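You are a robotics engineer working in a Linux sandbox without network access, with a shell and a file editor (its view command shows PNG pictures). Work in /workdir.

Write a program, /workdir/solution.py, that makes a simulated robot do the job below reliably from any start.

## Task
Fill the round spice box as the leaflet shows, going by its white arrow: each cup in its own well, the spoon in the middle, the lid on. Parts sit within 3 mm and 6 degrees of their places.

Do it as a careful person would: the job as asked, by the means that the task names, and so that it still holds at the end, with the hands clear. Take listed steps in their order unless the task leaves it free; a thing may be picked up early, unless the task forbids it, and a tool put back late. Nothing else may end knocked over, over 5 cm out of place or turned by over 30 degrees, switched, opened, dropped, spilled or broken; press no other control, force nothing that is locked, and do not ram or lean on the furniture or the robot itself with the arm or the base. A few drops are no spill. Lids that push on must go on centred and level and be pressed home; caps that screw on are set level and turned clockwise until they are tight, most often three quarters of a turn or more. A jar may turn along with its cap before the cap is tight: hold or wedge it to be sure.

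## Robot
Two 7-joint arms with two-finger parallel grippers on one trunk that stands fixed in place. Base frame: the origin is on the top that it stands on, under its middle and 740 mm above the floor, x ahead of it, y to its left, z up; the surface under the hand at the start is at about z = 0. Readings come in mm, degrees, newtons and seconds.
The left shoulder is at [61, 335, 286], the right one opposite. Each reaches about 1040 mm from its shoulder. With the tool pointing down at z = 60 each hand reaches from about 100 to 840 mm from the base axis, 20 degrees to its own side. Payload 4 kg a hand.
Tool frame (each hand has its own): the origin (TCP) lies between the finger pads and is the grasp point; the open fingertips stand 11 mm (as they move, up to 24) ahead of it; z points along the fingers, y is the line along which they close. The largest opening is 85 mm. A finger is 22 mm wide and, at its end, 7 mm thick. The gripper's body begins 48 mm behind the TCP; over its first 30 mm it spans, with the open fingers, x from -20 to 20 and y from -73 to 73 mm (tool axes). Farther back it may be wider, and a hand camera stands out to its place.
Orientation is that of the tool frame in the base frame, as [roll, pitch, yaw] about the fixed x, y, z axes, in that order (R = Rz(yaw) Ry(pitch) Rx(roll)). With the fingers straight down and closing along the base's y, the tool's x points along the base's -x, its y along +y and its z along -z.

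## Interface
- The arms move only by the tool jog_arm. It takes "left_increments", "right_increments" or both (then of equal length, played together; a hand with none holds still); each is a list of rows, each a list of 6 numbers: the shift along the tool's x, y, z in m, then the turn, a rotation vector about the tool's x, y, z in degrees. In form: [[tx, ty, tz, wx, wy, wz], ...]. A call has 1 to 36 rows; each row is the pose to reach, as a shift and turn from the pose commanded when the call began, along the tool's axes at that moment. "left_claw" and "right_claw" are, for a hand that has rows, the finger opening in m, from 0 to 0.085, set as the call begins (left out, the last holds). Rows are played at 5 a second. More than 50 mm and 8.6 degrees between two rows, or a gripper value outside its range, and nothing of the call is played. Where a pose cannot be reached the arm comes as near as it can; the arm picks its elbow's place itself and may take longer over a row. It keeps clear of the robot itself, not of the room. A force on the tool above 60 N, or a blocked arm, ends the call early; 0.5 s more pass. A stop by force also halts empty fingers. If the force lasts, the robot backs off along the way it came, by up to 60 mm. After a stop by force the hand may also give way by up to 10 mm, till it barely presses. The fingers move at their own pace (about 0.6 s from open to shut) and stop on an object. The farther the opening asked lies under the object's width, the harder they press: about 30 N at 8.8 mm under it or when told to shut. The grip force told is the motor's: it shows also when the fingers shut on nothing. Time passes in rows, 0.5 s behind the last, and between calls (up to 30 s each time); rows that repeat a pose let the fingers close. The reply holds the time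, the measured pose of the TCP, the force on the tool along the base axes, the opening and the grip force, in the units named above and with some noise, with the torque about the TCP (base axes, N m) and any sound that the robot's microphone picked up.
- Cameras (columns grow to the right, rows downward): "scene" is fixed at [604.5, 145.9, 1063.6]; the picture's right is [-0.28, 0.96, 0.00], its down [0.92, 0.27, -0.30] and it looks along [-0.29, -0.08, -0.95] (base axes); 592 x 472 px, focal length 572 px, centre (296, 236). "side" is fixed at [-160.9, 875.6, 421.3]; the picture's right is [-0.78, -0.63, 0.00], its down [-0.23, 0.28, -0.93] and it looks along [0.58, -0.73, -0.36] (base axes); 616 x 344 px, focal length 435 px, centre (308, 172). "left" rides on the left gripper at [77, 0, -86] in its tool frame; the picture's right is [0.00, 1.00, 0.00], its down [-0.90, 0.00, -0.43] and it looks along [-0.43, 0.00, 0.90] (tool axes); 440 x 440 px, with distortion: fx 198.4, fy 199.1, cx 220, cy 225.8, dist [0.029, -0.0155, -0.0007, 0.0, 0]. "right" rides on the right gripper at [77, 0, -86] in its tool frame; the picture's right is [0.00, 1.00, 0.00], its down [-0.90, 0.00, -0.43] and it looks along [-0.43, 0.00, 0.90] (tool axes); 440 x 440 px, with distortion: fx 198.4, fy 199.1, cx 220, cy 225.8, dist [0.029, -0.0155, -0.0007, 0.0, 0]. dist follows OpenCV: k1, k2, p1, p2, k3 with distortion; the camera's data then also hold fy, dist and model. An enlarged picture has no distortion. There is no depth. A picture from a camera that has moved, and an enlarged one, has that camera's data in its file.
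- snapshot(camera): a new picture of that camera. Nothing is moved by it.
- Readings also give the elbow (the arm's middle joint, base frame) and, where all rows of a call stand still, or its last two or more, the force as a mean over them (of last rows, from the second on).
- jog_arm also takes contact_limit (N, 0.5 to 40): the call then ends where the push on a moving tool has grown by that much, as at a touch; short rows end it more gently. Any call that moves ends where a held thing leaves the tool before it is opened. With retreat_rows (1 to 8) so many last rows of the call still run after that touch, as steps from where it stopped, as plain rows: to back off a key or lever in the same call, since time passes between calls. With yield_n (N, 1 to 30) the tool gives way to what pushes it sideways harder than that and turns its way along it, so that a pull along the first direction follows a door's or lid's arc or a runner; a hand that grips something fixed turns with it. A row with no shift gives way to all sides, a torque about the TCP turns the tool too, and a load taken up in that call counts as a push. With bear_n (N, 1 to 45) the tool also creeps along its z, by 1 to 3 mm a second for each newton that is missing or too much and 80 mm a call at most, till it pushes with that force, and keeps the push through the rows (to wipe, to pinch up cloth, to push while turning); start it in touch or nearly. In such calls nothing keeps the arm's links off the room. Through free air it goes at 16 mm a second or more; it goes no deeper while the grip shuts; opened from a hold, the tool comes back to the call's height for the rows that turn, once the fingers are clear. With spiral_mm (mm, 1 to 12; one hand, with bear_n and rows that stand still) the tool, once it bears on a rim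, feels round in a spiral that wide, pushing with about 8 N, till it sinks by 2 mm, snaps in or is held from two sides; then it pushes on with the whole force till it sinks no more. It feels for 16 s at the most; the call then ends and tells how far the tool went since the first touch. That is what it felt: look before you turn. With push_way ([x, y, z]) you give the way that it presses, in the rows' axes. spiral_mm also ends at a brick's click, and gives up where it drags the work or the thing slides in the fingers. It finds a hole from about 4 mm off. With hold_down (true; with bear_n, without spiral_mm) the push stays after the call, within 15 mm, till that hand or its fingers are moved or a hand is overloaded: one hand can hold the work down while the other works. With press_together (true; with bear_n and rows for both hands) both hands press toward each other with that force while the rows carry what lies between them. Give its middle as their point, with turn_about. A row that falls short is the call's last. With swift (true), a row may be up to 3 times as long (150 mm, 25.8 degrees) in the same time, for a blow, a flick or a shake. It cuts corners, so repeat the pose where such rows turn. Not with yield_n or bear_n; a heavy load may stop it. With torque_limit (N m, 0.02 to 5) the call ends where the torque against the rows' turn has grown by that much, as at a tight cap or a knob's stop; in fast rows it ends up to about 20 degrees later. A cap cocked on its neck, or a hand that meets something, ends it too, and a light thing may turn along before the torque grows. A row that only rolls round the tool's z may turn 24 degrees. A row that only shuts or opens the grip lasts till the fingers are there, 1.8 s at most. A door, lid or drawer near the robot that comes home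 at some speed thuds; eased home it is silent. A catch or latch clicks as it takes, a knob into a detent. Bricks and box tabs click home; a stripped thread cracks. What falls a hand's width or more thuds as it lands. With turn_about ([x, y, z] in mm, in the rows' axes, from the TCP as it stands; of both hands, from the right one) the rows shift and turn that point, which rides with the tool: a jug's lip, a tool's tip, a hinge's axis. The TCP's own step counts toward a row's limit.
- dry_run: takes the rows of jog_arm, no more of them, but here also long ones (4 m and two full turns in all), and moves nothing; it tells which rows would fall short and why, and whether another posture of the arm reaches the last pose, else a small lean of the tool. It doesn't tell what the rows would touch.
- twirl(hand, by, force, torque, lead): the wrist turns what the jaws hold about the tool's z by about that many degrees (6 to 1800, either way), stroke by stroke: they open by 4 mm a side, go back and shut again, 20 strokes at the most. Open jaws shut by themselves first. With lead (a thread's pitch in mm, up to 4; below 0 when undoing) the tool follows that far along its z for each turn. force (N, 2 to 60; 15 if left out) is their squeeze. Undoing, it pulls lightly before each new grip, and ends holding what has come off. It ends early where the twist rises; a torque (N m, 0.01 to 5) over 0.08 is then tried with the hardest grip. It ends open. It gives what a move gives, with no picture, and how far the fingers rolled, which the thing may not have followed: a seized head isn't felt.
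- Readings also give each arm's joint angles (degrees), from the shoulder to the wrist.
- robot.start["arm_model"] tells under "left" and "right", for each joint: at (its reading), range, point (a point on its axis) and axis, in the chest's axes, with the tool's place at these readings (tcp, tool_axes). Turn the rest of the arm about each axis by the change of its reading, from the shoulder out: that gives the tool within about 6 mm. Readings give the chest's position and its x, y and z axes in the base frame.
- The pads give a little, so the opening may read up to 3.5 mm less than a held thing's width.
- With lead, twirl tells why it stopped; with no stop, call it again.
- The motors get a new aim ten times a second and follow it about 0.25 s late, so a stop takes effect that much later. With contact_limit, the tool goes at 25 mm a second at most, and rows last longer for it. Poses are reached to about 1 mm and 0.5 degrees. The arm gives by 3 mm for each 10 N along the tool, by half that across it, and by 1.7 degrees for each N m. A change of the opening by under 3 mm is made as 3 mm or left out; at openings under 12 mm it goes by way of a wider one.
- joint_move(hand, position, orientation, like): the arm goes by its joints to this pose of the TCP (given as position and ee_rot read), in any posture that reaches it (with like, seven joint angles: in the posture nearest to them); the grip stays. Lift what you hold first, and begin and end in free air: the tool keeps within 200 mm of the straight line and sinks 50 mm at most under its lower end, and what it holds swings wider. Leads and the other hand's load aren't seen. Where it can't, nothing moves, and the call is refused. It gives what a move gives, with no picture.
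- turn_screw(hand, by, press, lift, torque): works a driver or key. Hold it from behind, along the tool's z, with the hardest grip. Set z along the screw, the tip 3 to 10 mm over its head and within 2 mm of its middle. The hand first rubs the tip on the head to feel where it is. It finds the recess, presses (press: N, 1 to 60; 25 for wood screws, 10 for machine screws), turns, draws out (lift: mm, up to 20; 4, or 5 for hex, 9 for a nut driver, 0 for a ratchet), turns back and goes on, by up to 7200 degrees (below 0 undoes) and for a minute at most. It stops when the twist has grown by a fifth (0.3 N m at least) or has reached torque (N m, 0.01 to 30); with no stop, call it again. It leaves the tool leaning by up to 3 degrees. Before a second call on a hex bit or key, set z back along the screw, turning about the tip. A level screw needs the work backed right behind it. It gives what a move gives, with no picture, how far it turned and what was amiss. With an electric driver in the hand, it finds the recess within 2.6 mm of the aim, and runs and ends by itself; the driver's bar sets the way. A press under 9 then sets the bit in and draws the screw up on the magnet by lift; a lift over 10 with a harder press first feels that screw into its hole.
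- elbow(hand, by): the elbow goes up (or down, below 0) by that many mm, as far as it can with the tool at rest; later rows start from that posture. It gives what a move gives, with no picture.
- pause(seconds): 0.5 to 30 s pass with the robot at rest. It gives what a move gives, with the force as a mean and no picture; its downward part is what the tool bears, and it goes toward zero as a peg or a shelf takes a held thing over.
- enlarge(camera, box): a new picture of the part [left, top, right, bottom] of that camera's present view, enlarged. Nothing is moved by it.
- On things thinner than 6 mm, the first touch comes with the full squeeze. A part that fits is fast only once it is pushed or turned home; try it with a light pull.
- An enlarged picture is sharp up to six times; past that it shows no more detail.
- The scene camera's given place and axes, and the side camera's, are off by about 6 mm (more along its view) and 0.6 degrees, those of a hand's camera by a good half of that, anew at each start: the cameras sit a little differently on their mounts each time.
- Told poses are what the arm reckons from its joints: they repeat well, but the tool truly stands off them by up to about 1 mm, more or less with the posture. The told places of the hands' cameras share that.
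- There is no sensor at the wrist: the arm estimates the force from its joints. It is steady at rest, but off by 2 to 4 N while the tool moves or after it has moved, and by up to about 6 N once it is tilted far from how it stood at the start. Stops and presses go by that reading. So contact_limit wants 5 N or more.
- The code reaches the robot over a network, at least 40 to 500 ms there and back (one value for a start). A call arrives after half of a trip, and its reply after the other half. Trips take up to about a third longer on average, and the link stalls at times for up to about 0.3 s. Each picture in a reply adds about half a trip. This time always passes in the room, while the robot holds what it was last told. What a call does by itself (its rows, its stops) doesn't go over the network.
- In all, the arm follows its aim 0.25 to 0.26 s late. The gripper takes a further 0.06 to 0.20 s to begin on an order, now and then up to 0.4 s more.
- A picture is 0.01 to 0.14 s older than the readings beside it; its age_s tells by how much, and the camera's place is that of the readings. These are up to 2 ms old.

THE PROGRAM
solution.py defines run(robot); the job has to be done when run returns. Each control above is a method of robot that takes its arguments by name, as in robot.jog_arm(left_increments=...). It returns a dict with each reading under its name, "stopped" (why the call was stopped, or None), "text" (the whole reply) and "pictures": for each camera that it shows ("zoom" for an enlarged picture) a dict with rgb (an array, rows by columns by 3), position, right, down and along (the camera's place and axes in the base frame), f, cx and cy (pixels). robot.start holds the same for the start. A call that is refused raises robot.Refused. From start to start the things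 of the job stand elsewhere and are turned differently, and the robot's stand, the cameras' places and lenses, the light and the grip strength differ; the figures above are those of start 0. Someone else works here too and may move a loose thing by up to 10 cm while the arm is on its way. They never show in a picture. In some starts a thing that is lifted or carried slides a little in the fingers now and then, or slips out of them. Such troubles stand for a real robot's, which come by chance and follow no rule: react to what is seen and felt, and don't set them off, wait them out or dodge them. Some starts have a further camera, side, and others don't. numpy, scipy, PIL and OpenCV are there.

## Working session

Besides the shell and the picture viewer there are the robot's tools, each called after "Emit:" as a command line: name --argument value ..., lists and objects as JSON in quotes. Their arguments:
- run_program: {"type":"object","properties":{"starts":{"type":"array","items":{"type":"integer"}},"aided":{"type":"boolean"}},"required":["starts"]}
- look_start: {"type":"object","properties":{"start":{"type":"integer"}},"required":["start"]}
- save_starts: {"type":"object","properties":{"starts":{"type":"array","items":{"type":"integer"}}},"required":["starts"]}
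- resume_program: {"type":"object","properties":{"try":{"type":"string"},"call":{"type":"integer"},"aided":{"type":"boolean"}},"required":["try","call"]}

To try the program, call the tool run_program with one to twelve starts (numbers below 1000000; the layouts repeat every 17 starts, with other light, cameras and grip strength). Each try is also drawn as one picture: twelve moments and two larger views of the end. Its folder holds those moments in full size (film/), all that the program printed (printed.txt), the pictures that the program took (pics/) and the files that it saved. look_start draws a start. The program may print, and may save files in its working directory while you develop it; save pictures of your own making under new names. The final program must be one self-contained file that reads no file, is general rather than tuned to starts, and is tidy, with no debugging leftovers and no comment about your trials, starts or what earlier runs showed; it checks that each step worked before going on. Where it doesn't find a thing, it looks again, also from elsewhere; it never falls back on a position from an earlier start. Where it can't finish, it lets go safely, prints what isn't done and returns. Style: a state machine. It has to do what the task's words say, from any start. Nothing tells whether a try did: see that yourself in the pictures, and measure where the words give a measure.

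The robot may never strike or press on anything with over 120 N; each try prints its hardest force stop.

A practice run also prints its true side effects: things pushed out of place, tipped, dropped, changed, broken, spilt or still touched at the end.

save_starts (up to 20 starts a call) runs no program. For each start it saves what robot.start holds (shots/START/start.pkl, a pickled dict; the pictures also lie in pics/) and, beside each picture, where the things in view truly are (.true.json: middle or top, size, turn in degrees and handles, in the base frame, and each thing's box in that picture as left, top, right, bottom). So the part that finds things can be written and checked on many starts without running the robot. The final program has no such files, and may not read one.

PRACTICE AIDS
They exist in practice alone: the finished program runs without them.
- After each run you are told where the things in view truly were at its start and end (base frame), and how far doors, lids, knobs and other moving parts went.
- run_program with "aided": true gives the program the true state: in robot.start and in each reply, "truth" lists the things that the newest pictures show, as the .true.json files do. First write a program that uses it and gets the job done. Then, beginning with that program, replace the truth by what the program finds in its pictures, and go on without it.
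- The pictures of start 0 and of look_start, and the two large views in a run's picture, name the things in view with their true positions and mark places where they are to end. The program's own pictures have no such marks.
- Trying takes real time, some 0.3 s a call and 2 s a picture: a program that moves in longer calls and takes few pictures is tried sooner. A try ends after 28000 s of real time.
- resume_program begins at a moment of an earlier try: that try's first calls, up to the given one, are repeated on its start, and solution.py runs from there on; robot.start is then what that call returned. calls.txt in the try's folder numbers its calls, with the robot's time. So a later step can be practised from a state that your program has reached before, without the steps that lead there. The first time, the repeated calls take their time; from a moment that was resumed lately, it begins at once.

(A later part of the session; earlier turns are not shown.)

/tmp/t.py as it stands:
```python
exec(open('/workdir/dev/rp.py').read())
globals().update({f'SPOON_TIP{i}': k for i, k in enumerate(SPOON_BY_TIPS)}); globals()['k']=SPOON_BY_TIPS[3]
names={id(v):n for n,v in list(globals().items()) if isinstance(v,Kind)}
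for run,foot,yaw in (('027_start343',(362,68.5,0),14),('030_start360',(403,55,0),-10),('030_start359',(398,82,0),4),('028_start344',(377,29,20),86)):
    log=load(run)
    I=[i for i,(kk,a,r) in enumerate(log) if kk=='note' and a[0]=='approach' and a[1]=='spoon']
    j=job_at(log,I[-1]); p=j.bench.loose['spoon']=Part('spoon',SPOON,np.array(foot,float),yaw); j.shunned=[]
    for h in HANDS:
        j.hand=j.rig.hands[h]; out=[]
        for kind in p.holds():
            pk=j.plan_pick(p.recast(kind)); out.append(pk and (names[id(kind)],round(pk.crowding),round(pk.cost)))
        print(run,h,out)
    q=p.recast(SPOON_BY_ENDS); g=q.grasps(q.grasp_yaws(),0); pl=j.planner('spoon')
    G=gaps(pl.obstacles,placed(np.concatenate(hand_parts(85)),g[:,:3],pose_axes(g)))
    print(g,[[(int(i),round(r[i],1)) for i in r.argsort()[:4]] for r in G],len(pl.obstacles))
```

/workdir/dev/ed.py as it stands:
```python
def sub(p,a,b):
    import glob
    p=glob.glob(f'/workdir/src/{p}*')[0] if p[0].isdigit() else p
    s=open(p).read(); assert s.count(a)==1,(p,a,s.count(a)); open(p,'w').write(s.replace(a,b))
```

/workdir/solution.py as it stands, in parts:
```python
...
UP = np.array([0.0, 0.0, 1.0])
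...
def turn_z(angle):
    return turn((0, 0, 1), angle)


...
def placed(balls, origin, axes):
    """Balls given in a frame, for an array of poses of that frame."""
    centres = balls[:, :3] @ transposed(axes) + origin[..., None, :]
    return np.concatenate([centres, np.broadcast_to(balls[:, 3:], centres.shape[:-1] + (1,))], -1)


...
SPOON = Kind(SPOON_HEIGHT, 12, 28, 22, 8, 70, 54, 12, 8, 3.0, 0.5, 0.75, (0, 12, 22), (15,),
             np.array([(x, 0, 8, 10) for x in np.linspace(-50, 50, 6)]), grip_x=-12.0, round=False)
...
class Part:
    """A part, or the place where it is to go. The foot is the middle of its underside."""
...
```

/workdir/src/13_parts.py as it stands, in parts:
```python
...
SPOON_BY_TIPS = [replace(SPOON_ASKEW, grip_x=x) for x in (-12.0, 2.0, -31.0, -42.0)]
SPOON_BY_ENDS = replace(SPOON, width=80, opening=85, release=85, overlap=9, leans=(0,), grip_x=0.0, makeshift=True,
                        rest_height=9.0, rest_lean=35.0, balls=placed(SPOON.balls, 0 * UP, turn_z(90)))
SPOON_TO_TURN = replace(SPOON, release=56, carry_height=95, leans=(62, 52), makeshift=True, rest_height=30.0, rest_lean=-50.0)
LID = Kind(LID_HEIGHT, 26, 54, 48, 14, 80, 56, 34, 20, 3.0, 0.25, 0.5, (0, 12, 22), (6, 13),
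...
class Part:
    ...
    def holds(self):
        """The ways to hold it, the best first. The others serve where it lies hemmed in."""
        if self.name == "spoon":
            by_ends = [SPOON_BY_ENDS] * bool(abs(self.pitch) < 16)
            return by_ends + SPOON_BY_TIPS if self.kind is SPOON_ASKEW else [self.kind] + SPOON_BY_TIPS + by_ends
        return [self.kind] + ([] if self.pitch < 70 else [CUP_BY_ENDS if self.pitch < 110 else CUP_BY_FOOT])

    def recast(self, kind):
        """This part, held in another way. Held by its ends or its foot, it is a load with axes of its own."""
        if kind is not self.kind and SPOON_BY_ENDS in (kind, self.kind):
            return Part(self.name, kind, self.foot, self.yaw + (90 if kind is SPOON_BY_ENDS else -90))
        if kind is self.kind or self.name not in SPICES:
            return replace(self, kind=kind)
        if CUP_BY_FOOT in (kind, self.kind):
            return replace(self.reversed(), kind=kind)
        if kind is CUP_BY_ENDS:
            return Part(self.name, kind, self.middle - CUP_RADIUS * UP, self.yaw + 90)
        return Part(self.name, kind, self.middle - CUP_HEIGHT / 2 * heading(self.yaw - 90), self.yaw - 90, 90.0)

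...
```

```bash
cd /workdir; export OMP_NUM_THREADS=1; python3 - <<'E'
exec(open('dev/ed.py').read())
sub('13','''SPOON_BY_ENDS = replace(SPOON, width=80, opening=85, release=85, overlap=9, leans=(0,), grip_x=0.0, makeshift=True,
                        rest_height=9.0, rest_lean=35.0, balls=placed(SPOON.balls, 0 * UP, turn_z(90)))
''','''SPOON_BY_ENDS = [replace(SPOON, width=80, opening=85, release=85, overlap=9, leans=(0,), grip_x=x, makeshift=True, rest_height=9.0,
                         rest_lean=35.0, balls=placed(SPOON.balls, 0 * UP, turn_z(90))) for x in (0.0, 6.0, -6.0)]
''')
sub('13','[SPOON_BY_ENDS] * bool','SPOON_BY_ENDS * bool')
sub('13','''        if kind is not self.kind and SPOON_BY_ENDS in (kind, self.kind):
            return Part(self.name, kind, self.foot, self.yaw + (90 if kind is SPOON_BY_ENDS else -90))
''','''        if (kind in SPOON_BY_ENDS) != (self.kind in SPOON_BY_ENDS):
            return Part(self.name, kind, self.foot, self.yaw + (90 if kind in SPOON_BY_ENDS else -90))
''')
sub('dev/trace.py',"globals().update({f'SPOON_TIP{i}'","globals().update({f'SPOON_END{i}': k for i, k in enumerate(SPOON_BY_ENDS)})\nglobals().update({f'SPOON_TIP{i}'")
E
sed -i 's/^    q=p.recast.*//; s/^    G=gaps.*//; s/^    print(g,.*//' /tmp/t.py; sed -i "2a globals().update({f'SPOON_END{i}': k for i, k in enumerate(SPOON_BY_ENDS)})" /tmp/t.py; python3 /tmp/t.py
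cat src/*.py dev/trace.py dev/inj_path.py > solution.py; python3 -c "import solution"; rm -f out.txt
```

```text
027_start343 left [None, None, None, None, None, None, ('SPOON_END1', 41, 82), None]
027_start343 right [None, None, None, None, None, None, ('SPOON_END1', 41, 72), None]
030_start360 left [None, None, None, None, None, None, ('SPOON_END1', 41, 72), None]
030_start360 right [None, None, None, None, None, None, ('SPOON_END1', 41, 76), None]
030_start359 left [('SPOON', 91, 197), ('SPOON_TIP0', 74, 126), ('SPOON_TIP1', 48, 98), None, None, ('SPOON_END0', 45, 87), ('SPOON_END1', 25, 56), None]
030_start359 right [('SPOON', 91, 209), ('SPOON_TIP0', 74, 148), ('SPOON_TIP1', 48, 118), None, None, ('SPOON_END0', 45, 90), ('SPOON_END1', 25, 59), None]
028_start344 left [None, None, None, None, ('k', 64, 123), ('SPOON_END0', 19, 54), ('SPOON_END1', 19, 53), ('SPOON_END2', 19, 55)]
028_start344 right [None, None, None, None, ('k', 79, 127), ('SPOON_END0', 19, 82), ('SPOON_END1', 20, 92), ('SPOON_END2', 19, 75)]
```

Emit:
run_program --starts '[361,362,363,364,365]' --aided true

```text
start 361: the program ran to its end; ended at 1546 s after 723 calls; force stops 0; side effects: none; picture: runs/031_start361/film.png
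truly, at the start (base frame, mm): spice box middle [372.0, -49.0, 10.0], turned -95.0 degrees; turmeric cup middle [138.0, 134.0, 16.0], turned -60.0 degrees; clove cup middle [470.0, 304.0, 20.0], turned -90.0 degrees; rose petal cup middle [164.0, 254.0, 16.0], turned -98.0 degrees; cardamom cup middle [405.0, 304.0, 20.0], turned -94.0 degrees; chilli cup middle [470.0, 222.0, 20.0], turned -90.0 degrees; rock sugar cup middle [312.0, 195.0, 20.0], turned -103.0 degrees; cinnamon cup middle [388.0, 140.0, 20.0], turned -90.0 degrees; dried peel cup middle [470.0, 140.0, 20.0], turned -90.0 degrees; spice spoon middle [388.0, 222.0, 18.0], turned -90.0 degrees; clear lid middle [371.0, -311.0, 31.0], turned -95.0 degrees; spice box leaflet middle [620.0, -48.0, 133.0], turned -90.0 degrees; cup tray middle [388.0, 222.0, 7.0], turned -90.0 degrees; napkin middle [315.0, 443.0, 20.0], its own corners [[324.0, 457.0, 1.0], [218.0, 387.0, 3.0], [215.0, 483.0, 8.0], [319.0, 418.0, 54.0]], 19% lying open
truly, at the end (base frame, mm): spice box middle [372.0, -49.0, 10.0], turned -95.0 degrees; turmeric cup middle [396.0, -123.0, 24.0], turned 46.0 degrees; clove cup middle [441.0, -84.0, 24.0], turned -98.0 degrees; rose petal cup middle [445.0, -25.0, 24.0], turned -84.0 degrees; cardamom cup middle [408.0, 21.0, 24.0], turned -124.0 degrees; chilli cup middle [347.0, 25.0, 24.0], turned -88.0 degrees; rock sugar cup middle [302.0, -13.0, 24.0], turned -147.0 degrees; cinnamon cup middle [297.0, -73.0, 24.0], turned -92.0 degrees; dried peel cup middle [336.0, -119.0, 24.0], turned -133.0 degrees; spice spoon middle [372.0, -48.0, 22.0], turned -95.0 degrees; clear lid middle [371.0, -49.0, 43.0], turned -49.0 degrees; napkin middle [315.0, 443.0, 20.0], its own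 corners [[324.0, 457.0, 1.0], [218.0, 387.0, 3.0], [215.0, 483.0, 8.0], [319.0, 418.0, 54.0]], 19% lying open; cup tray middle [388.0, 222.0, 7.0], turned -90.0 degrees
spoon: DROP1 to [333, 88, 18] r 142 tilt 14
set down SPOON_TIP0 [180, 99, 7] r 242 tilt 0
spoon: DROP2 to [309, 85, 14] r 147 tilt 90
set down SPOON_TIP0 [180, 98, 10] r 241 tilt 90
spoon: it is not where it was seen
spoon: the fingers did not get hold of it
set down SPOON_END0 [158, -75, 7] r 215 tilt 0
spoon: DROP3 to [327, 88, 18] r 144 tilt 13
spoon: DROP4 to [336, 89, 18] r 142 tilt 14
spoon: DROP5 to [333, 82, 12] r 136 tilt 168
set down SPOON_END1 [177, 105, 7] r 248 tilt 180
set down SPOON_TIP0 [210, 100, 7] r 219 tilt 180
set down SPOON_TO_TURN [165, -95, 7] r 212 tilt 0
end spoon [372, -48, 22] r 1 tilt 0
The box is filled and its lid is on.

start 362: the program ran to its end; ended at 1203 s after 701 calls; force stops 0; side effects: none; picture: runs/031_start362/film.png
truly, at the start (base frame, mm): spice box middle [377.0, -48.0, 10.0], turned -88.0 degrees; turmeric cup middle [170.0, 120.0, 16.0], turned -54.0 degrees; clove cup middle [470.0, 304.0, 20.0], turned -90.0 degrees; rose petal cup middle [177.0, 315.0, 16.0], turned 73.0 degrees; cardamom cup middle [388.0, 304.0, 20.0], turned -90.0 degrees; chilli cup middle [439.0, 230.0, 20.0], turned -90.0 degrees; rock sugar cup middle [306.0, 222.0, 20.0], turned -90.0 degrees; cinnamon cup middle [400.0, 132.0, 20.0], turned 148.0 degrees; dried peel cup middle [470.0, 140.0, 20.0], turned -90.0 degrees; spice spoon middle [388.0, 222.0, 18.0], turned -90.0 degrees; clear lid middle [359.0, -317.0, 31.0], turned -87.0 degrees; spice box leaflet middle [620.0, -48.0, 133.0], turned -90.0 degrees; cup tray middle [388.0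, 222.0, 7.0], turned -90.0 degrees; napkin middle [315.0, 443.0, 20.0], its own corners [[324.0, 457.0, 1.0], [218.0, 387.0, 3.0], [215.0, 483.0, 8.0], [319.0, 418.0, 54.0]], 19% lying open
truly, at the end (base frame, mm): spice box middle [376.0, -48.0, 10.0], turned -88.0 degrees; turmeric cup middle [409.0, -119.0, 24.0], turned 42.0 degrees; clove cup middle [449.0, -75.0, 24.0], turned -106.0 degrees; rose petal cup middle [447.0, -15.0, 24.0], turned -157.0 degrees; cardamom cup middle [403.0, 25.0, 24.0], turned -123.0 degrees; chilli cup middle [343.0, 22.0, 24.0], turned -76.0 degrees; rock sugar cup middle [302.0, -22.0, 24.0], turned -95.0 degrees; cinnamon cup middle [305.0, -81.0, 24.0], turned 51.0 degrees; dried peel cup middle [350.0, -121.0, 24.0], turned -113.0 degrees; spice spoon middle [376.0, -48.0, 22.0], turned -88.0 degrees; clear lid middle [376.0, -47.0, 43.0], turned -45.0 degrees; napkin middle [315.0, 443.0, 20.0], its own corners [[324.0, 457.0, 1.0], [218.0, 387.0, 3.0], [215.0, 483.0, 8.0], [319.0, 418.0, 54.0]], 19% lying open; cup tray middle [388.0, 223.0, 7.0], turned -90.0 degrees
cinnamon: it did not go all the way down
cinnamon: it did not go all the way down
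set down CUP [149, -79, 16] r 229 tilt 0
spoon: DROP1 to [445, 85, 17] r 150 tilt 176
set down SPOON_TIP0 [571, 340, 7] r 435 tilt 180
set down SPOON_TO_TURN [563, 301, 7] r 397 tilt 0
spoon: DROP2 to [429, 92, 20] r 150 tilt 3
spoon: DROP3 to [423, 70, 27] r 128 tilt 41
set down SPOON_TIP0 [180, 99, 7] r 245 tilt 0
spoon: DROP4 to [426, 91, 21] r 148 tilt 11
spoon: DROP5 to [419, 88, 18] r 143 tilt 14
spoon: DROP6 to [456, 62, 15] r 137 tilt 158
set down SPOON_TIP0 [209, 100, 7] r 223 tilt 180
set down SPOON_TO_TURN [161, 86, 7] r 253 tilt 0
end spoon [376, -48, 22] r 1 tilt 0
The box is filled and its lid is on.

start 363: the program ran to its end; ended at 953 s after 528 calls; force stops 0; side effects: none; picture: runs/031_start363/film.png
truly, at the start (base frame, mm): spice box middle [374.0, -144.0, 10.0], turned -49.0 degrees; turmeric cup middle [-16.0, -101.0, 16.0], turned 115.0 degrees; clove cup middle [188.0, 194.0, 20.0], turned -45.0 degrees; rose petal cup middle [-106.0, 14.0, 16.0], turned -35.0 degrees; cardamom cup middle [130.0, 136.0, 20.0], turned -45.0 degrees; chilli cup middle [247.0, 148.0, 20.0], turned -28.0 degrees; rock sugar cup middle [130.0, 20.0, 20.0], turned -45.0 degrees; cinnamon cup middle [246.0, 20.0, 20.0], turned -45.0 degrees; dried peel cup middle [304.0, 78.0, 20.0], turned -45.0 degrees; spice spoon middle [188.0, 78.0, 18.0], turned -45.0 degrees; clear lid middle [570.0, -304.0, 31.0], turned -45.0 degrees; spice box leaflet middle [543.0, 51.0, 133.0], turned -45.0 degrees; cup tray middle [188.0, 78.0, 7.0], turned -45.0 degrees
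truly, at the end (base frame, mm): spice box middle [374.0, -144.0, 10.0], turned -49.0 degrees; turmeric cup middle [444.0, -179.0, 24.0], turned 12.0 degrees; clove cup middle [448.0, -120.0, 24.0], turned 125.0 degrees; rose petal cup middle [409.0, -75.0, 24.0], turned -35.0 degrees; cardamom cup middle [349.0, -71.0, 24.0], turned -6.0 degrees; chilli cup middle [304.0, -109.0, 24.0], turned 42.0 degrees; rock sugar cup middle [299.0, -169.0, 24.0], turned -119.0 degrees; cinnamon cup middle [339.0, -214.0, 24.0], turned -49.0 degrees; dried peel cup middle [398.0, -219.0, 24.0], turned -87.0 degrees; spice spoon middle [374.0, -144.0, 22.0], turned -49.0 degrees; clear lid middle [374.0, -144.0, 43.0], turned -15.0 degrees; cup tray middle [188.0, 78.0, 7.0], turned -45.0 degrees; napkin middle [-20.0, 182.0, 20.0], its own corners [[-23.0, 199.0, 1.0], [-48.0, 74.0, 3.0], [-119.0, 140.0, 8.0], [1.0, 167.0, 54.0]], 19% lying open
spoon: DROP1 to [309, -18, 7] r 142 tilt 180
set down SPOON_TIP1 [330, -440, 7] r 298 tilt 180
set down SPOON_TO_TURN [341, -469, 7] r 326 tilt 0
spoon: DROP2 to [325, -9, 16] r 144 tilt 17
set down SPOON_TIP0 [329, -434, 7] r 292 tilt 0
spoon: DROP3 to [309, -23, 18] r 138 tilt 99
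set down SPOON_TIP1 [329, -438, 10] r 296 tilt 90
set down SPOON_END0 [364, -501, 7] r 356 tilt 0
end spoon [374, -144, 22] r 1 tilt 0
The box is filled and its lid is on.

start 364: the program ran to its end; ended at 1505 s after 783 calls; force stops 0; side effects: none; picture: runs/031_start364/film.png
truly, at the start (base frame, mm): spice box middle [374.0, -53.0, 10.0], turned -97.0 degrees; turmeric cup middle [306.0, 140.0, 20.0], turned -90.0 degrees; clove cup middle [470.0, 304.0, 20.0], turned -90.0 degrees; rose petal cup middle [177.0, 357.0, 16.0], turned -173.0 degrees; cardamom cup middle [388.0, 304.0, 20.0], turned -90.0 degrees; chilli cup middle [470.0, 222.0, 20.0], turned -90.0 degrees; rock sugar cup middle [298.0, 270.0, 20.0], turned -150.0 degrees; cinnamon cup middle [404.0, 125.0, 20.0], turned -11.0 degrees; dried peel cup middle [470.0, 140.0, 20.0], turned -90.0 degrees; spice spoon middle [388.0, 222.0, 18.0], turned -90.0 degrees; clear lid middle [386.0, -316.0, 31.0], turned -88.0 degrees; spice box leaflet middle [632.0, -29.0, 133.0], turned -90.0 degrees; cup tray middle [388.0, 222.0, 7.0], turned -90.0 degrees; napkin middle [315.0, 443.0, 20.0], its own corners [[324.0, 457.0, 1.0], [218.0, 387.0, 3.0], [215.0, 483.0, 8.0], [319.0, 418.0, 54.0]], 19% lying open
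truly, at the end (base frame, mm): spice box middle [374.0, -53.0, 10.0], turned -97.0 degrees; turmeric cup middle [394.0, -129.0, 24.0], turned -112.0 degrees; clove cup middle [442.0, -92.0, 24.0], turned -88.0 degrees; rose petal cup middle [448.0, -32.0, 24.0], turned -74.0 degrees; cardamom cup middle [412.0, 15.0, 24.0], turned -126.0 degrees; chilli cup middle [352.0, 22.0, 24.0], turned -125.0 degrees; rock sugar cup middle [306.0, -16.0, 24.0], turned 152.0 degrees; cinnamon cup middle [298.0, -74.0, 24.0], turned -40.0 degrees; dried peel cup middle [335.0, -121.0, 24.0], turned -132.0 degrees; spice spoon middle [373.0, -53.0, 22.0], turned -97.0 degrees; clear lid middle [373.0, -53.0, 43.0], turned -46.0 degrees; napkin middle [315.0, 443.0, 20.0], its own corners [[324.0, 457.0, 1.0], [218.0, 387.0, 3.0], [215.0, 483.0, 8.0], [319.0, 418.0, 54.0]], 19% lying open; cup tray middle [386.0, 224.0, 7.0], turned -91.0 degrees
spoon: DROP1 to [347, 86, 15] r 142 tilt 135
spoon: it is not where it was seen
spoon: the fingers did not get hold of it
set down SPOON_TIP1 [180, 101, 10] r 247 tilt 90
set down SPOON_END0 [156, -78, 7] r 219 tilt 180
set down SPOON_TIP0 [181, 100, 7] r 246 tilt 180
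set down SPOON_TO_TURN [184, 47, 7] r 214 tilt 0
spoon: DROP2 to [334, 90, 16] r 148 tilt 4
spoon: DROP3 to [337, 75, 33] r 133 tilt 23
spoon: DROP4 to [341, 87, 20] r 143 tilt 92
spoon: it is not where it was seen
set down SPOON_TIP0 [180, 98, 10] r 245 tilt 90
spoon: the fingers did not get hold of it
set down SPOON_END0 [160, -75, 7] r 215 tilt 180
set down SPOON_TIP0 [180, 100, 7] r 246 tilt 180
set down SPOON_TO_TURN [187, 68, 7] r 222 tilt 0
end spoon [373, -53, 22] r 1 tilt 0
The box is filled and its lid is on.

start 365: the program ran to its end; ended at 1173 s after 598 calls; force stops 0; side effects: none; picture: runs/031_start365/film.png
truly, at the start (base frame, mm): spice box middle [356.0, -75.0, 10.0], turned -90.0 degrees; turmeric cup middle [153.0, 259.0, 16.0], turned -34.0 degrees; clove cup middle [465.0, 316.0, 20.0], turned -91.0 degrees; rose petal cup middle [301.0, 318.0, 20.0], turned -91.0 degrees; cardamom cup middle [383.0, 317.0, 20.0], turned -91.0 degrees; chilli cup middle [464.0, 234.0, 20.0], turned -91.0 degrees; rock sugar cup middle [300.0, 236.0, 20.0], turned -91.0 degrees; cinnamon cup middle [382.0, 139.0, 20.0], turned -144.0 degrees; dried peel cup middle [463.0, 152.0, 20.0], turned -91.0 degrees; spice spoon middle [382.0, 235.0, 18.0], turned -91.0 degrees; clear lid middle [388.0, -318.0, 31.0], turned -90.0 degrees; cup tray middle [382.0, 235.0, 7.0], turned -91.0 degrees; napkin middle [315.0, 443.0, 20.0], its own corners [[324.0, 457.0, 1.0], [218.0, 387.0, 3.0], [215.0, 483.0, 8.0], [319.0, 418.0, 54.0]], 19% lying open; spice box leaflet middle [631.0, -33.0, 133.0], turned -91.0 degrees
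truly, at the end (base frame, mm): spice box middle [356.0, -75.0, 10.0], turned -90.0 degrees; turmeric cup middle [386.0, -148.0, 24.0], turned 67.0 degrees; clove cup middle [429.0, -105.0, 24.0], turned -97.0 degrees; rose petal cup middle [428.0, -45.0, 24.0], turned -113.0 degrees; cardamom cup middle [387.0, -3.0, 24.0], turned -125.0 degrees; chilli cup middle [327.0, -3.0, 24.0], turned -147.0 degrees; rock sugar cup middle [284.0, -46.0, 24.0], turned -138.0 degrees; cinnamon cup middle [285.0, -105.0, 24.0], turned -113.0 degrees; dried peel cup middle [327.0, -148.0, 24.0], turned -175.0 degrees; spice spoon middle [179.0, 71.0, 7.0], turned -27.0 degrees; clear lid middle [388.0, -318.0, 31.0], turned -90.0 degrees; napkin middle [315.0, 443.0, 20.0], its own corners [[324.0, 457.0, 1.0], [218.0, 387.0, 3.0], [215.0, 483.0, 8.0], [319.0, 418.0, 54.0]], 19% lying open; cup tray middle [382.0, 235.0, 7.0], turned -91.0 degrees
rose petal: stopped in row 8 (left hand): the held thing left the tool; the commanded pose is now the measured one
rose petal: stopped in row 5 (left hand): the held thing left the tool; the commanded pose is now the measured one
cinnamon: stopped in row 6 (left hand): the held thing left the tool; the commanded pose is now the measured one
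spoon: DROP1 to [413, 58, 16] r 146 tilt 17
set down SPOON_TIP0 [177, 108, 7] r 258 tilt 0
spoon: DROP2 to [429, 46, 10] r 143 tilt 164
set down SPOON_TIP0 [179, 70, 7] r 230 tilt 180
set down SPOON_TIP0 [180, 71, 7] r 230 tilt 180
set down SPOON_TIP0 [179, 71, 7] r 231 tilt 180
set down SPOON_TIP0 [179, 71, 7] r 231 tilt 180
set down SPOON_TIP0 [179, 71, 7] r 231 tilt 180
set down SPOON_TIP0 [179, 71, 7] r 231 tilt 180
set down SPOON_TIP0 [179, 71, 7] r 231 tilt 180
set down SPOON_TIP0 [180, 70, 7] r 230 tilt 180
set down SPOON_TIP0 [179, 71, 7] r 231 tilt 180
set down SPOON_TIP0 [179, 71, 7] r 231 tilt 180
end spoon [179, 71, 7] r 231 tilt 180
Not done: spoon, lid
```

```bash
cd /workdir && wc -l src/*.py && cat src/60_job.py
```

```text
    19 src/00_head.py
    26 src/05_const.py
   127 src/10_kin.py
   113 src/12_room.py
   187 src/13_parts.py
   228 src/14_plan.py
    73 src/20_view.py
   141 src/22_fit.py
    85 src/23_shapes.py
   411 src/24_find.py
   176 src/40_hand.py
   232 src/50_bench.py
   425 src/60_job.py
  2243 total


# ---------------------------------------------------------------- the job

class State(Enum):
    """Each state is carried out by the method of Job that has its name, which gives the next one."""
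    SURVEY = "survey"
    CHOOSE = "choose"
    SEARCH = "search"
    SCAN = "scan"
    CALIBRATE = "calibrate"
    APPROACH = "approach"
    INSPECT = "inspect"
    GRASP = "grasp"
    CARRY = "carry"
    ALIGN = "align"
    SEAT = "seat"
    RELEASE = "release"
    VERIFY = "verify"
    SET_DOWN = "set_down"
    RECOVER = "recover"
    GIVE_UP = "give_up"
    FINISH = "finish"
    DONE = "done"


class Job:
    MOST_VISITS = 20  # to one state, for one thing

    def __init__(self, robot):
        self.rig = Rig(robot)
        self.bench = Bench(self.rig)
        self.random = np.random.default_rng()
        self.visits = Counter()
        self.wanted = "leaflet"   # the thing that is being dealt with
        self.hand = None
        self.pick = None          # the planned grasp
        self.shunned = []         # yaws of grasps that failed on this part
        self.other_hand = False   # whether to try the hand that is farther from it
        self.held = None          # the part in the fingers, at the place where it was taken
        self.grip = None          # its foot and axes in the tool frame
        self.seat_pose = None

    def run(self):
        state = State.SURVEY
        while state is not State.DONE:
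            self.visits[self.wanted, state] += 1
            if self.visits[self.wanted, state] > self.MOST_VISITS and state is not State.CHOOSE:
                state = State.GIVE_UP
            try:
                state = getattr(self, state.value)()
            except (Setback, ArithmeticError, LookupError, TypeError, ValueError, cv2.error) as setback:
                print(f"{self.wanted}: {setback}")
                state = {State.GIVE_UP: State.FINISH, State.FINISH: State.DONE}.get(state, State.RECOVER)
        left = self.bench.left_to_do()
        print("Not done: " + ", ".join(left) if left else "The box is filled and its lid is on.")

    # Moves that several states share.

    def planner(self, but=None):
        return Planner(self.hand.arm, self.bench.obstacles(but) + self.rig.other(self.hand).obstacles())

    def use(self, hand):
        """Goes on with this hand, once the other is out of its way."""
        if not self.rig.other(hand).parked:
            self.park(self.rig.other(hand))
        self.hand = hand

    def travel(self, postures):
        """Takes the empty hand to the first of these postures that it has a clear way to."""
        for joints in postures[:4]:
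            path = self.planner().joint_path(self.hand.joints, joints, self.hand.width)
            if path is not None:
                return self.hand.swing(path)
        raise Setback(f"the {self.hand.name} arm has no clear way")

    def travel_to(self, poses, costs=0.0):
        """Takes the empty hand to whichever of these poses suits best."""
        index, joints, crowded = self.planner().postures(poses, 85)
        costs = (costs + np.zeros(len(poses)))[index] + crowded + 0.1 * np.abs(joints - self.hand.joints).sum(-1) + 0.2 * np.abs(joints[:, 2])
        self.travel(joints[np.argsort(costs)])

    def park(self, hand):
        self.hand, side = hand, np.sign(hand.arm.base[1])
        poses = np.array([(*(hand.arm.base + reach * heading(side * out) + 330 * UP), side * out + yaw, 0)
                          for yaw in (90, -90, 180) for out in (0, 20, 40, 60, 80) for reach in (200, 260)])
        self.travel_to(poses, 500 * ~self.bench.on_table(poses, 120) - 0.5 * side * poses[:, 1])
        hand.parked = True

    def retreat(self, distance):
        """Draws the hand back, upward or along the tool, whichever is freer."""
        pose, planner = self.hand.pose, self.planner(self.wanted)
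        ways = np.array([share * distance * way for share in (1, 0.5) for way in (UP, -pose_axes(pose)[:, 2])])
        ends = shifted(pose, ways)
        taken, costs = planner.track(np.array([self.hand.joints] * len(ways)), spread(pose + 0 * ends, ends, 5)[:, 1:])
        self.hand.shift(ways[np.argmin(costs + planner.arm_cost(taken[:, 2:], self.hand.width) - 2 * length(ways))])

    def lift_clear(self):
        self.retreat(max(self.held.kind.carry_height - self.in_hand().foot[2], 2.0))

    def close_up(self, part):
        return self.hand.close_up(part.top, 130 if part.kind is LID else 55)

    def examine(self, part):
        """The part as the hand's camera measures it, from a second side too unless it stands as thought; None if it is not there."""
        views, others = [self.close_up(part)], self.bench.neighbours(part.name) if part.toppled else []
        found, fallen_spoon = measure(views, part, others), part.name == "spoon" and "spoon" in self.bench.scanned
        doubtful = found.share < part.kind.sure_share or abs(found.pitch - part.pitch) > 3
        if doubtful or part.toppled or fallen_spoon:
            pose = self.hand.pose
            sides = shifted(pose, np.outer((35, -35), pose_axes(pose)[:, 1]))
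            self.hand.glide([sides[self.planner().hand_cost(sides[:, None], self.hand.width).argmin()]])
            views.append(self.close_up(part))
            self.hand.glide([pose])
            found = measure(views, part, others, tipped=doubtful and not part.toppled)
        if part.toppled:
            doubt = openness(views, found.reversed(), self.hand.table_tone, others) - openness(views, found, self.hand.table_tone, others)
            return None if found.share < 0.5 else found.reversed() if doubt > 0.5 else found
        if fallen_spoon:
            found = judged(views, found)
        if found.share > found.kind.least_share and (part.kind is not CUP or spice_of(views[0], found, self.hand.table_tone) == part.name):
            return found
        return None

    def plan_pick(self, part):
        """The best grasp from which a part can be put in its place, or else set down for a new grasp; None if there is none."""
        picks = []
        for goal in [self.bench.goal(part.name)] * part.placeable + self.bench.resting_places(part):
            for lean in part.leans():
                picks += filter(None, [self.planner(part.name).pick(part, goal, lean, self.hand.joints, self.shunned)])
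                if picks and min(pick.cost for pick in picks) < 110 + 3 * lean * (not part.toppled):
                    break
            if picks:
                break
        return min(picks, key=lambda pick: pick.cost + pick.lean, default=None)

    def in_hand(self):
        """The held part where it is now, as far as that is known."""
        foot, axes = self.grip
        return self.held.posed(self.hand.position + self.hand.axes @ foot, self.hand.axes @ axes)

    def note_grip(self, foot, axes):
        self.grip = (foot - self.hand.position) @ self.hand.axes, self.hand.axes.T @ axes

    def bring(self, goals):
        """Carries the held part over the first of these places that it has a clear way to; False if there is none.

        A cup is kept over bare ground where it can be. The spoon crosses the ring over a cup, as it could jam between two.
        """
        planner, joints, part, (box, axes) = self.planner(), self.hand.joints, self.in_hand(), self.bench.box
        for goal in goals:
            _, corners, cost = planner.carry(joints[None], self.hand.pose[None], np.zeros(1), part, goal)
            if cost < BLOCKED:
                if part.name in SPICES:
                    corners = planner.skirt(joints, corners, cost, part, goal, self.bench.hazard)
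                elif part.kind is SPOON and length((goal.foot - box)[:2]) < BOX_RADIUS < length((part.foot - box)[:2]):
                    corners = planner.lengthwise(joints, corners, part, goal, bearing(axes[:, 0]) + WELL_ANGLES)
                self.hand.glide(corners[1:])
                return True
        return False

    def check_grip(self):
        if not self.hand.holds(self.held.kind):
            raise Setback("it is no longer in the fingers")

    # The states.

    def survey(self):
        """Takes in the first pictures, moves both arms out of the scene camera's way and looks again."""
        if self.hand is None:
            for hand in (None, *self.rig.hands.values()):
                self.bench.look(hand, picture=self.rig.robot.start["pictures"][hand.name if hand else "scene"])
        for name in reversed(HANDS):
            self.park(self.rig.hands[name])
        self.bench.look()
        return State.CHOOSE

    def choose(self):
        """Picks the next thing to deal with, and the hand for it."""
        bench = self.bench
        if not bench.left_to_do():
            return State.FINISH
        wanted = "leaflet" if not bench.wells else "box" if not bench.box else bench.left_to_do()[0]
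        if wanted != self.wanted:
            self.wanted, self.shunned, self.other_hand = wanted, [], False
        if wanted not in bench.loose or (wanted not in SPICES and bench.scanned.get(wanted) == []):
            return State.SCAN if wanted in bench.scanned else State.SEARCH
        hand = self.rig.nearest([bench.loose[wanted].foot, bench.box[0]])
        self.use(self.rig.other(hand) if self.other_hand else hand)
        return State.APPROACH if self.hand.calibrated else State.CALIBRATE

    def search(self):
        """Looks for a missing thing, from the place where a hand's camera sees most of its likely places."""
        if self.visits[self.wanted, State.SEARCH] % 4 == 2:
            self.park(self.hand)
            self.bench.look(wanted=self.wanted)
            return State.CHOOSE
        places = self.bench.likely_places(self.wanted, self.random)
        self.use(self.rig.nearest(places[:3]))
        hand, blocking = self.hand, self.planner().obstacles + [column(self.hand.arm.base, 54, 230)]
        places = places[np.argsort(length(places - hand.arm.base))[:3 * len(places) // 4 + 4]]
        spots = self.random.choice(places, 100)[:, :2] + self.random.normal(0, 120, (100, 2))
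        poses = np.column_stack([spots, self.random.uniform((160, 0, 0), (330, 360, 15), (100, 3))])
        poses = poses[self.bench.on_table(poses, 20)]
        poses = poses[np.unique(self.planner().postures(poses, 85)[0])]
        seen = []
        for pose in poses:
            view = hand.camera.carried(pose[:3], pose_axes(pose))
            toward = view.position - places
            worth = view.shows(places, 30) * (toward[:, 2] > 0.45 * length(toward)) * np.minimum(1, 1.5 / np.abs(view.grain(places))) ** 2
            seen.append(np.mean(worth * ~hidden(view, places, blocking + gripper_blocks(pose[:3], pose_axes(pose), hand.width))))
        self.travel_to(poses, -1000 * np.array(seen))
        hand.set_opening(85)
        self.bench.look(hand, self.wanted)
        return State.CHOOSE

    def scan(self):
        """Looks from four sides at a place where a fallen part may lie."""
        bench, name, views = self.bench, self.wanted, []
        place = bench.next_scan(name)
        self.use(self.rig.nearest([place, bench.box[0]]))
        hand = self.hand
        if not hand.calibrated:
            bench.scanned[name].pop()
            return State.CALIBRATE
        for side in (135, 45, -45, -135):
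            yaws = bearing(place - hand.arm.base) + side + np.array([0, -20, 20])
            poses = np.array([(*(place + out * heading(yaw) + z * UP), yaw, lean) for yaw in yaws
                              for out, z, lean in ((35, 150, -15), (50, 150, 0), (0, 190, 0))])
            with suppress(Setback):
                self.travel_to(poses, 15.0 * (np.arange(len(poses)) % 3))
            hand.set_opening(85)
            if name in bench.look(hand, name) and name in SPICES:
                return State.CHOOSE
            views.append(hand.close_up(place + CUP_RADIUS * UP, SCAN_RADIUS + 20))
        bench.note_fallen(name, place, views, hand.table_tone)
        return State.CHOOSE if name in bench.loose else State.SEARCH

    def calibrate(self):
        """Views the box from three sides, to learn both its exact place and how the hand's camera sits."""
        hand, bench, views = self.hand, self.bench, []
        for side in (100, 180, 260):
            yaw = bearing(bench.box[0] - hand.arm.base) + side
            self.travel_to(np.array([(*(bench.box[0] + z * UP), yaw + off, 0) for z in (150, 180) for off in (0, -15, 15, -30, 30)]))
            hand.set_opening(85)
            bench.look(hand)
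            views.append(hand.close_up(bench.box[0] + BOX_TOP * UP, 135))
        mount, origin, axes, share = calibrate(views, box_shape(bench.filled()), *bench.box, bench.contents())
        if share < 0.4:
            raise Setback("the views of the box disagree")
        hand.camera.remount(mount)
        hand.calibrated, bench.box = True, (origin, axes)
        return State.CHOOSE

    def approach(self):
        """Plans a grasp and goes there. A fallen part with little room round it is first lifted out in any way that serves."""
        part, picks = self.bench.loose[self.wanted], []
        for kind in part.holds():
            picks += filter(None, [self.plan_pick(part.recast(kind))])
            if picks and picks[-1].crowding < 35:
                break
        self.pick = min(picks, key=lambda pick: pick.crowding - 15 * (pick is picks[0]), default=None)
        if not self.pick:
            self.shunned, self.other_hand = [], not self.other_hand
            if not self.other_hand:
                self.bench.doubt(part.name)
            raise Setback(f"the {self.hand.name} hand has no way to grasp it")
        self.travel([self.pick.joints])
        self.hand.glide([self.pick.hover], opening=self.pick.part.opening)
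        return State.INSPECT

    def inspect(self):
        """Looks whether the part and its neighbours are where the plan has them, and measures the part."""
        bench, name, pick = self.bench, self.wanted, self.pick
        expected = bench.loose[name]
        bench.look(self.hand, name)
        if length((bench.loose[name].top - expected.top)[:2]) > 25:
            return State.CHOOSE
        found = self.examine(bench.loose[name])
        if not found:
            bench.doubt(name)
            raise Setback("it is not where it was seen")
        bench.loose[name], part = found, found.recast(pick.part.kind)
        if found.kind is not expected.kind:
            return State.APPROACH
        turn_needed = min(wrapped(part.grasp_yaws() - pick.grasp[3]), key=abs)
        grasp = part.grasps(pick.grasp[3:4] + turn_needed * (not part.kind.round or abs(turn_needed) > 5), pick.lean)[0]
        way = spread(shifted(grasp, -part.kind.hover * pose_axes(grasp)[:, 2]), grasp, 4)
        if length(grasp - pick.grasp) > 10 or self.planner(name).hand_cost(way, part.opening) > pick.crowding + 25:
            return State.APPROACH
        pick.part, pick.grasp = part, grasp
        return State.GRASP

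    def grasp(self):
        """Goes down to the part, with a last look on the way, shuts the fingers on it and lifts it."""
        hand, part, grasp, seen = self.hand, self.pick.part, self.pick.grasp, self.bench.loose[self.wanted]
        hand.glide([shifted(grasp, -30 * pose_axes(grasp)[:, 2])])
        if not seen.toppled and measure([self.close_up(seen)], seen, []).share < 0.4 * seen.share:
            raise Setback("it has been moved")
        hand.feel(grasp)
        if length(hand.position - grasp[:3]) > 4:
            self.shunned.append(grasp[3])
            raise Setback("the fingers met something on their way down")
        hand.set_opening(part.kind.width - 10)
        if not hand.holds(part.kind):
            hand.set_opening(part.opening)
            raise Setback("the fingers did not get hold of it")
        del self.bench.loose[part.name]
        self.held, self.shunned, self.other_hand = part, [], False
        self.note_grip(part.foot, part.axes)
        hand.glide(part.lifts(grasp[3:4], self.pick.lean, self.pick.backward)[0, 1:], stride=12)
        return State.CARRY

    def carry(self):
        """Brings the part over its place."""
        self.check_grip()
        return State.ALIGN if self.held.placeable and self.bring([self.bench.goal(self.wanted)]) else State.SET_DOWN

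    def align(self):
        """Measures the box and the held part with the same camera, and works out the tool's pose for seating it."""
        self.check_grip()
        hand, bench, part = self.hand, self.bench, self.in_hand()
        pose, shadow = hand.pose, [] if part.kind is LID else [rod(part.foot + 8 * UP, part.foot + 24 * UP, 33)]
        view = hand.close_up(hand.position, 400)
        if not bench.track_box(view, shadow):
            self.retreat(60)
            bench.look()
            bench.look(hand)
            raise Setback("the box is not where it was")
        goal = bench.goal(part.name)
        if length((goal.foot - part.foot)[:2]) > 15 or (not part.kind.round and abs(wrapped(goal.yaw - part.yaw)) > 8):
            return State.CARRY
        frame = turn_z(pose[3])
        foot, axes = measure_held(view if part.kind is LID else self.close_up(part), part, frame)
        self.note_grip(foot, axes)
        pitch = np.degrees(np.arctan2(frame[:, 0] @ axes[:, 2], axes[2, 2]))
        yaw = pose[3] + (0 if part.kind.round else wrapped(goal.yaw - bearing(axes[:, 0])))
        lean = pose[4] + pitch * (abs(pitch) > 2)
        self.seat_pose = np.append(goal.foot - tool_axes(yaw, lean) @ self.grip[0], [yaw, lean])
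        return State.SEAT

    def seat(self):
        """Lowers the part till it rests. If it stops short it is lifted and aligned again; the second time, grasped anew."""
        hand, pose, kind = self.hand, self.seat_pose, self.held.kind
        tries = self.visits[self.wanted, State.SEAT]
        hand.glide([shifted(pose, (hand.pose[2] - pose[2]) * UP)])
        if hand.feel(shifted(pose, kind.entry * UP), stride=5):
            hand.feel(shifted(pose, -4 * UP), stride=2, limit=kind.press)
        if kind.slack < hand.position[2] - pose[2] < kind.entry and tries % 4 == 0:
            hand.spiral()
        self.check_grip()
        if hand.position[2] < pose[2] + kind.slack:
            return State.RELEASE
        print(f"{self.wanted}: it did not go all the way down")
        self.lift_clear()
        return State.CARRY if tries % 2 else State.SET_DOWN

    def release(self):
        self.hand.set_opening(self.held.kind.release)
        self.bench.loose[self.wanted], self.held = self.bench.goal(self.wanted), None
        self.retreat(60)
        return State.VERIFY

    def verify(self):
        """Measures the part in its place, against the box as the same camera sees it."""
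        bench, name = self.bench, self.wanted
        bench.track_box(self.hand.close_up(self.hand.position, 400), [] if name == "lid" else bench.loose[name].obstacles())
        goal = bench.goal(name)
        part = self.examine(goal)
        if not part:
            bench.note_fall(name, goal.foot)
            raise Setback("it is not in its place")
        miss = length(at_height(part.foot, max(part.foot[2], goal.foot[2])) - goal.foot)
        askew = part.pitch or not part.placeable or (not part.kind.round and abs(wrapped(part.yaw - goal.yaw)) > 5)
        if miss > part.kind.slack or askew:
            bench.loose[name] = part
            raise Setback("it does not sit well in its place")
        del bench.loose[name]
        bench.seated.append(name)
        return State.CHOOSE

    def set_down(self):
        """Sets the held part down on a free place or, with no way to one, on what lies under it.

        A spoon that was lifted out of a tight spot goes where there is room to turn it over, should that be needed.
        """
        places = self.bench.resting_places(self.in_hand())
        turned = [replace(place, yaw=place.yaw + swing) for place in places for swing in (0, 50, -50) if place.kind in SPOON_BY_TIPS]
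        self.bring(chain((place for place in turned if self.plan_pick(place.recast(SPOON_TO_TURN))), places))
        self.hand.feel(shifted(self.hand.pose, (self.held.kind.rest_height - 5 - self.in_hand().foot[2]) * UP))
        part, self.held = self.in_hand(), None
        self.bench.loose[part.name] = part.settled()
        if part.kind.rest_lean:
            self.bench.note_fall(part.name, part.foot)
        self.hand.set_opening(part.kind.release)
        self.retreat(60)
        return State.CHOOSE

    def recover(self):
        """After a setback: goes on with what is still held, or draws back and looks what has become of it."""
        if self.held and self.hand.holds(self.held.kind):
            self.lift_clear()
            return State.CARRY
        if self.held:
            self.bench.note_fall(self.held.name, self.hand.position)
            self.held = None
        if self.hand.position[2] < 160:
            self.retreat(70)
        self.bench.look(self.hand, self.wanted)
        return State.CHOOSE

    def give_up(self):
        if self.held and self.hand.holds(self.held.kind):
            self.set_down()
        elif self.hand.position[2] < 160:
            self.retreat(70)
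        return State.FINISH

    def finish(self):
        self.park(self.hand)
        return State.DONE


def run(robot):
    Job(robot).run()
```

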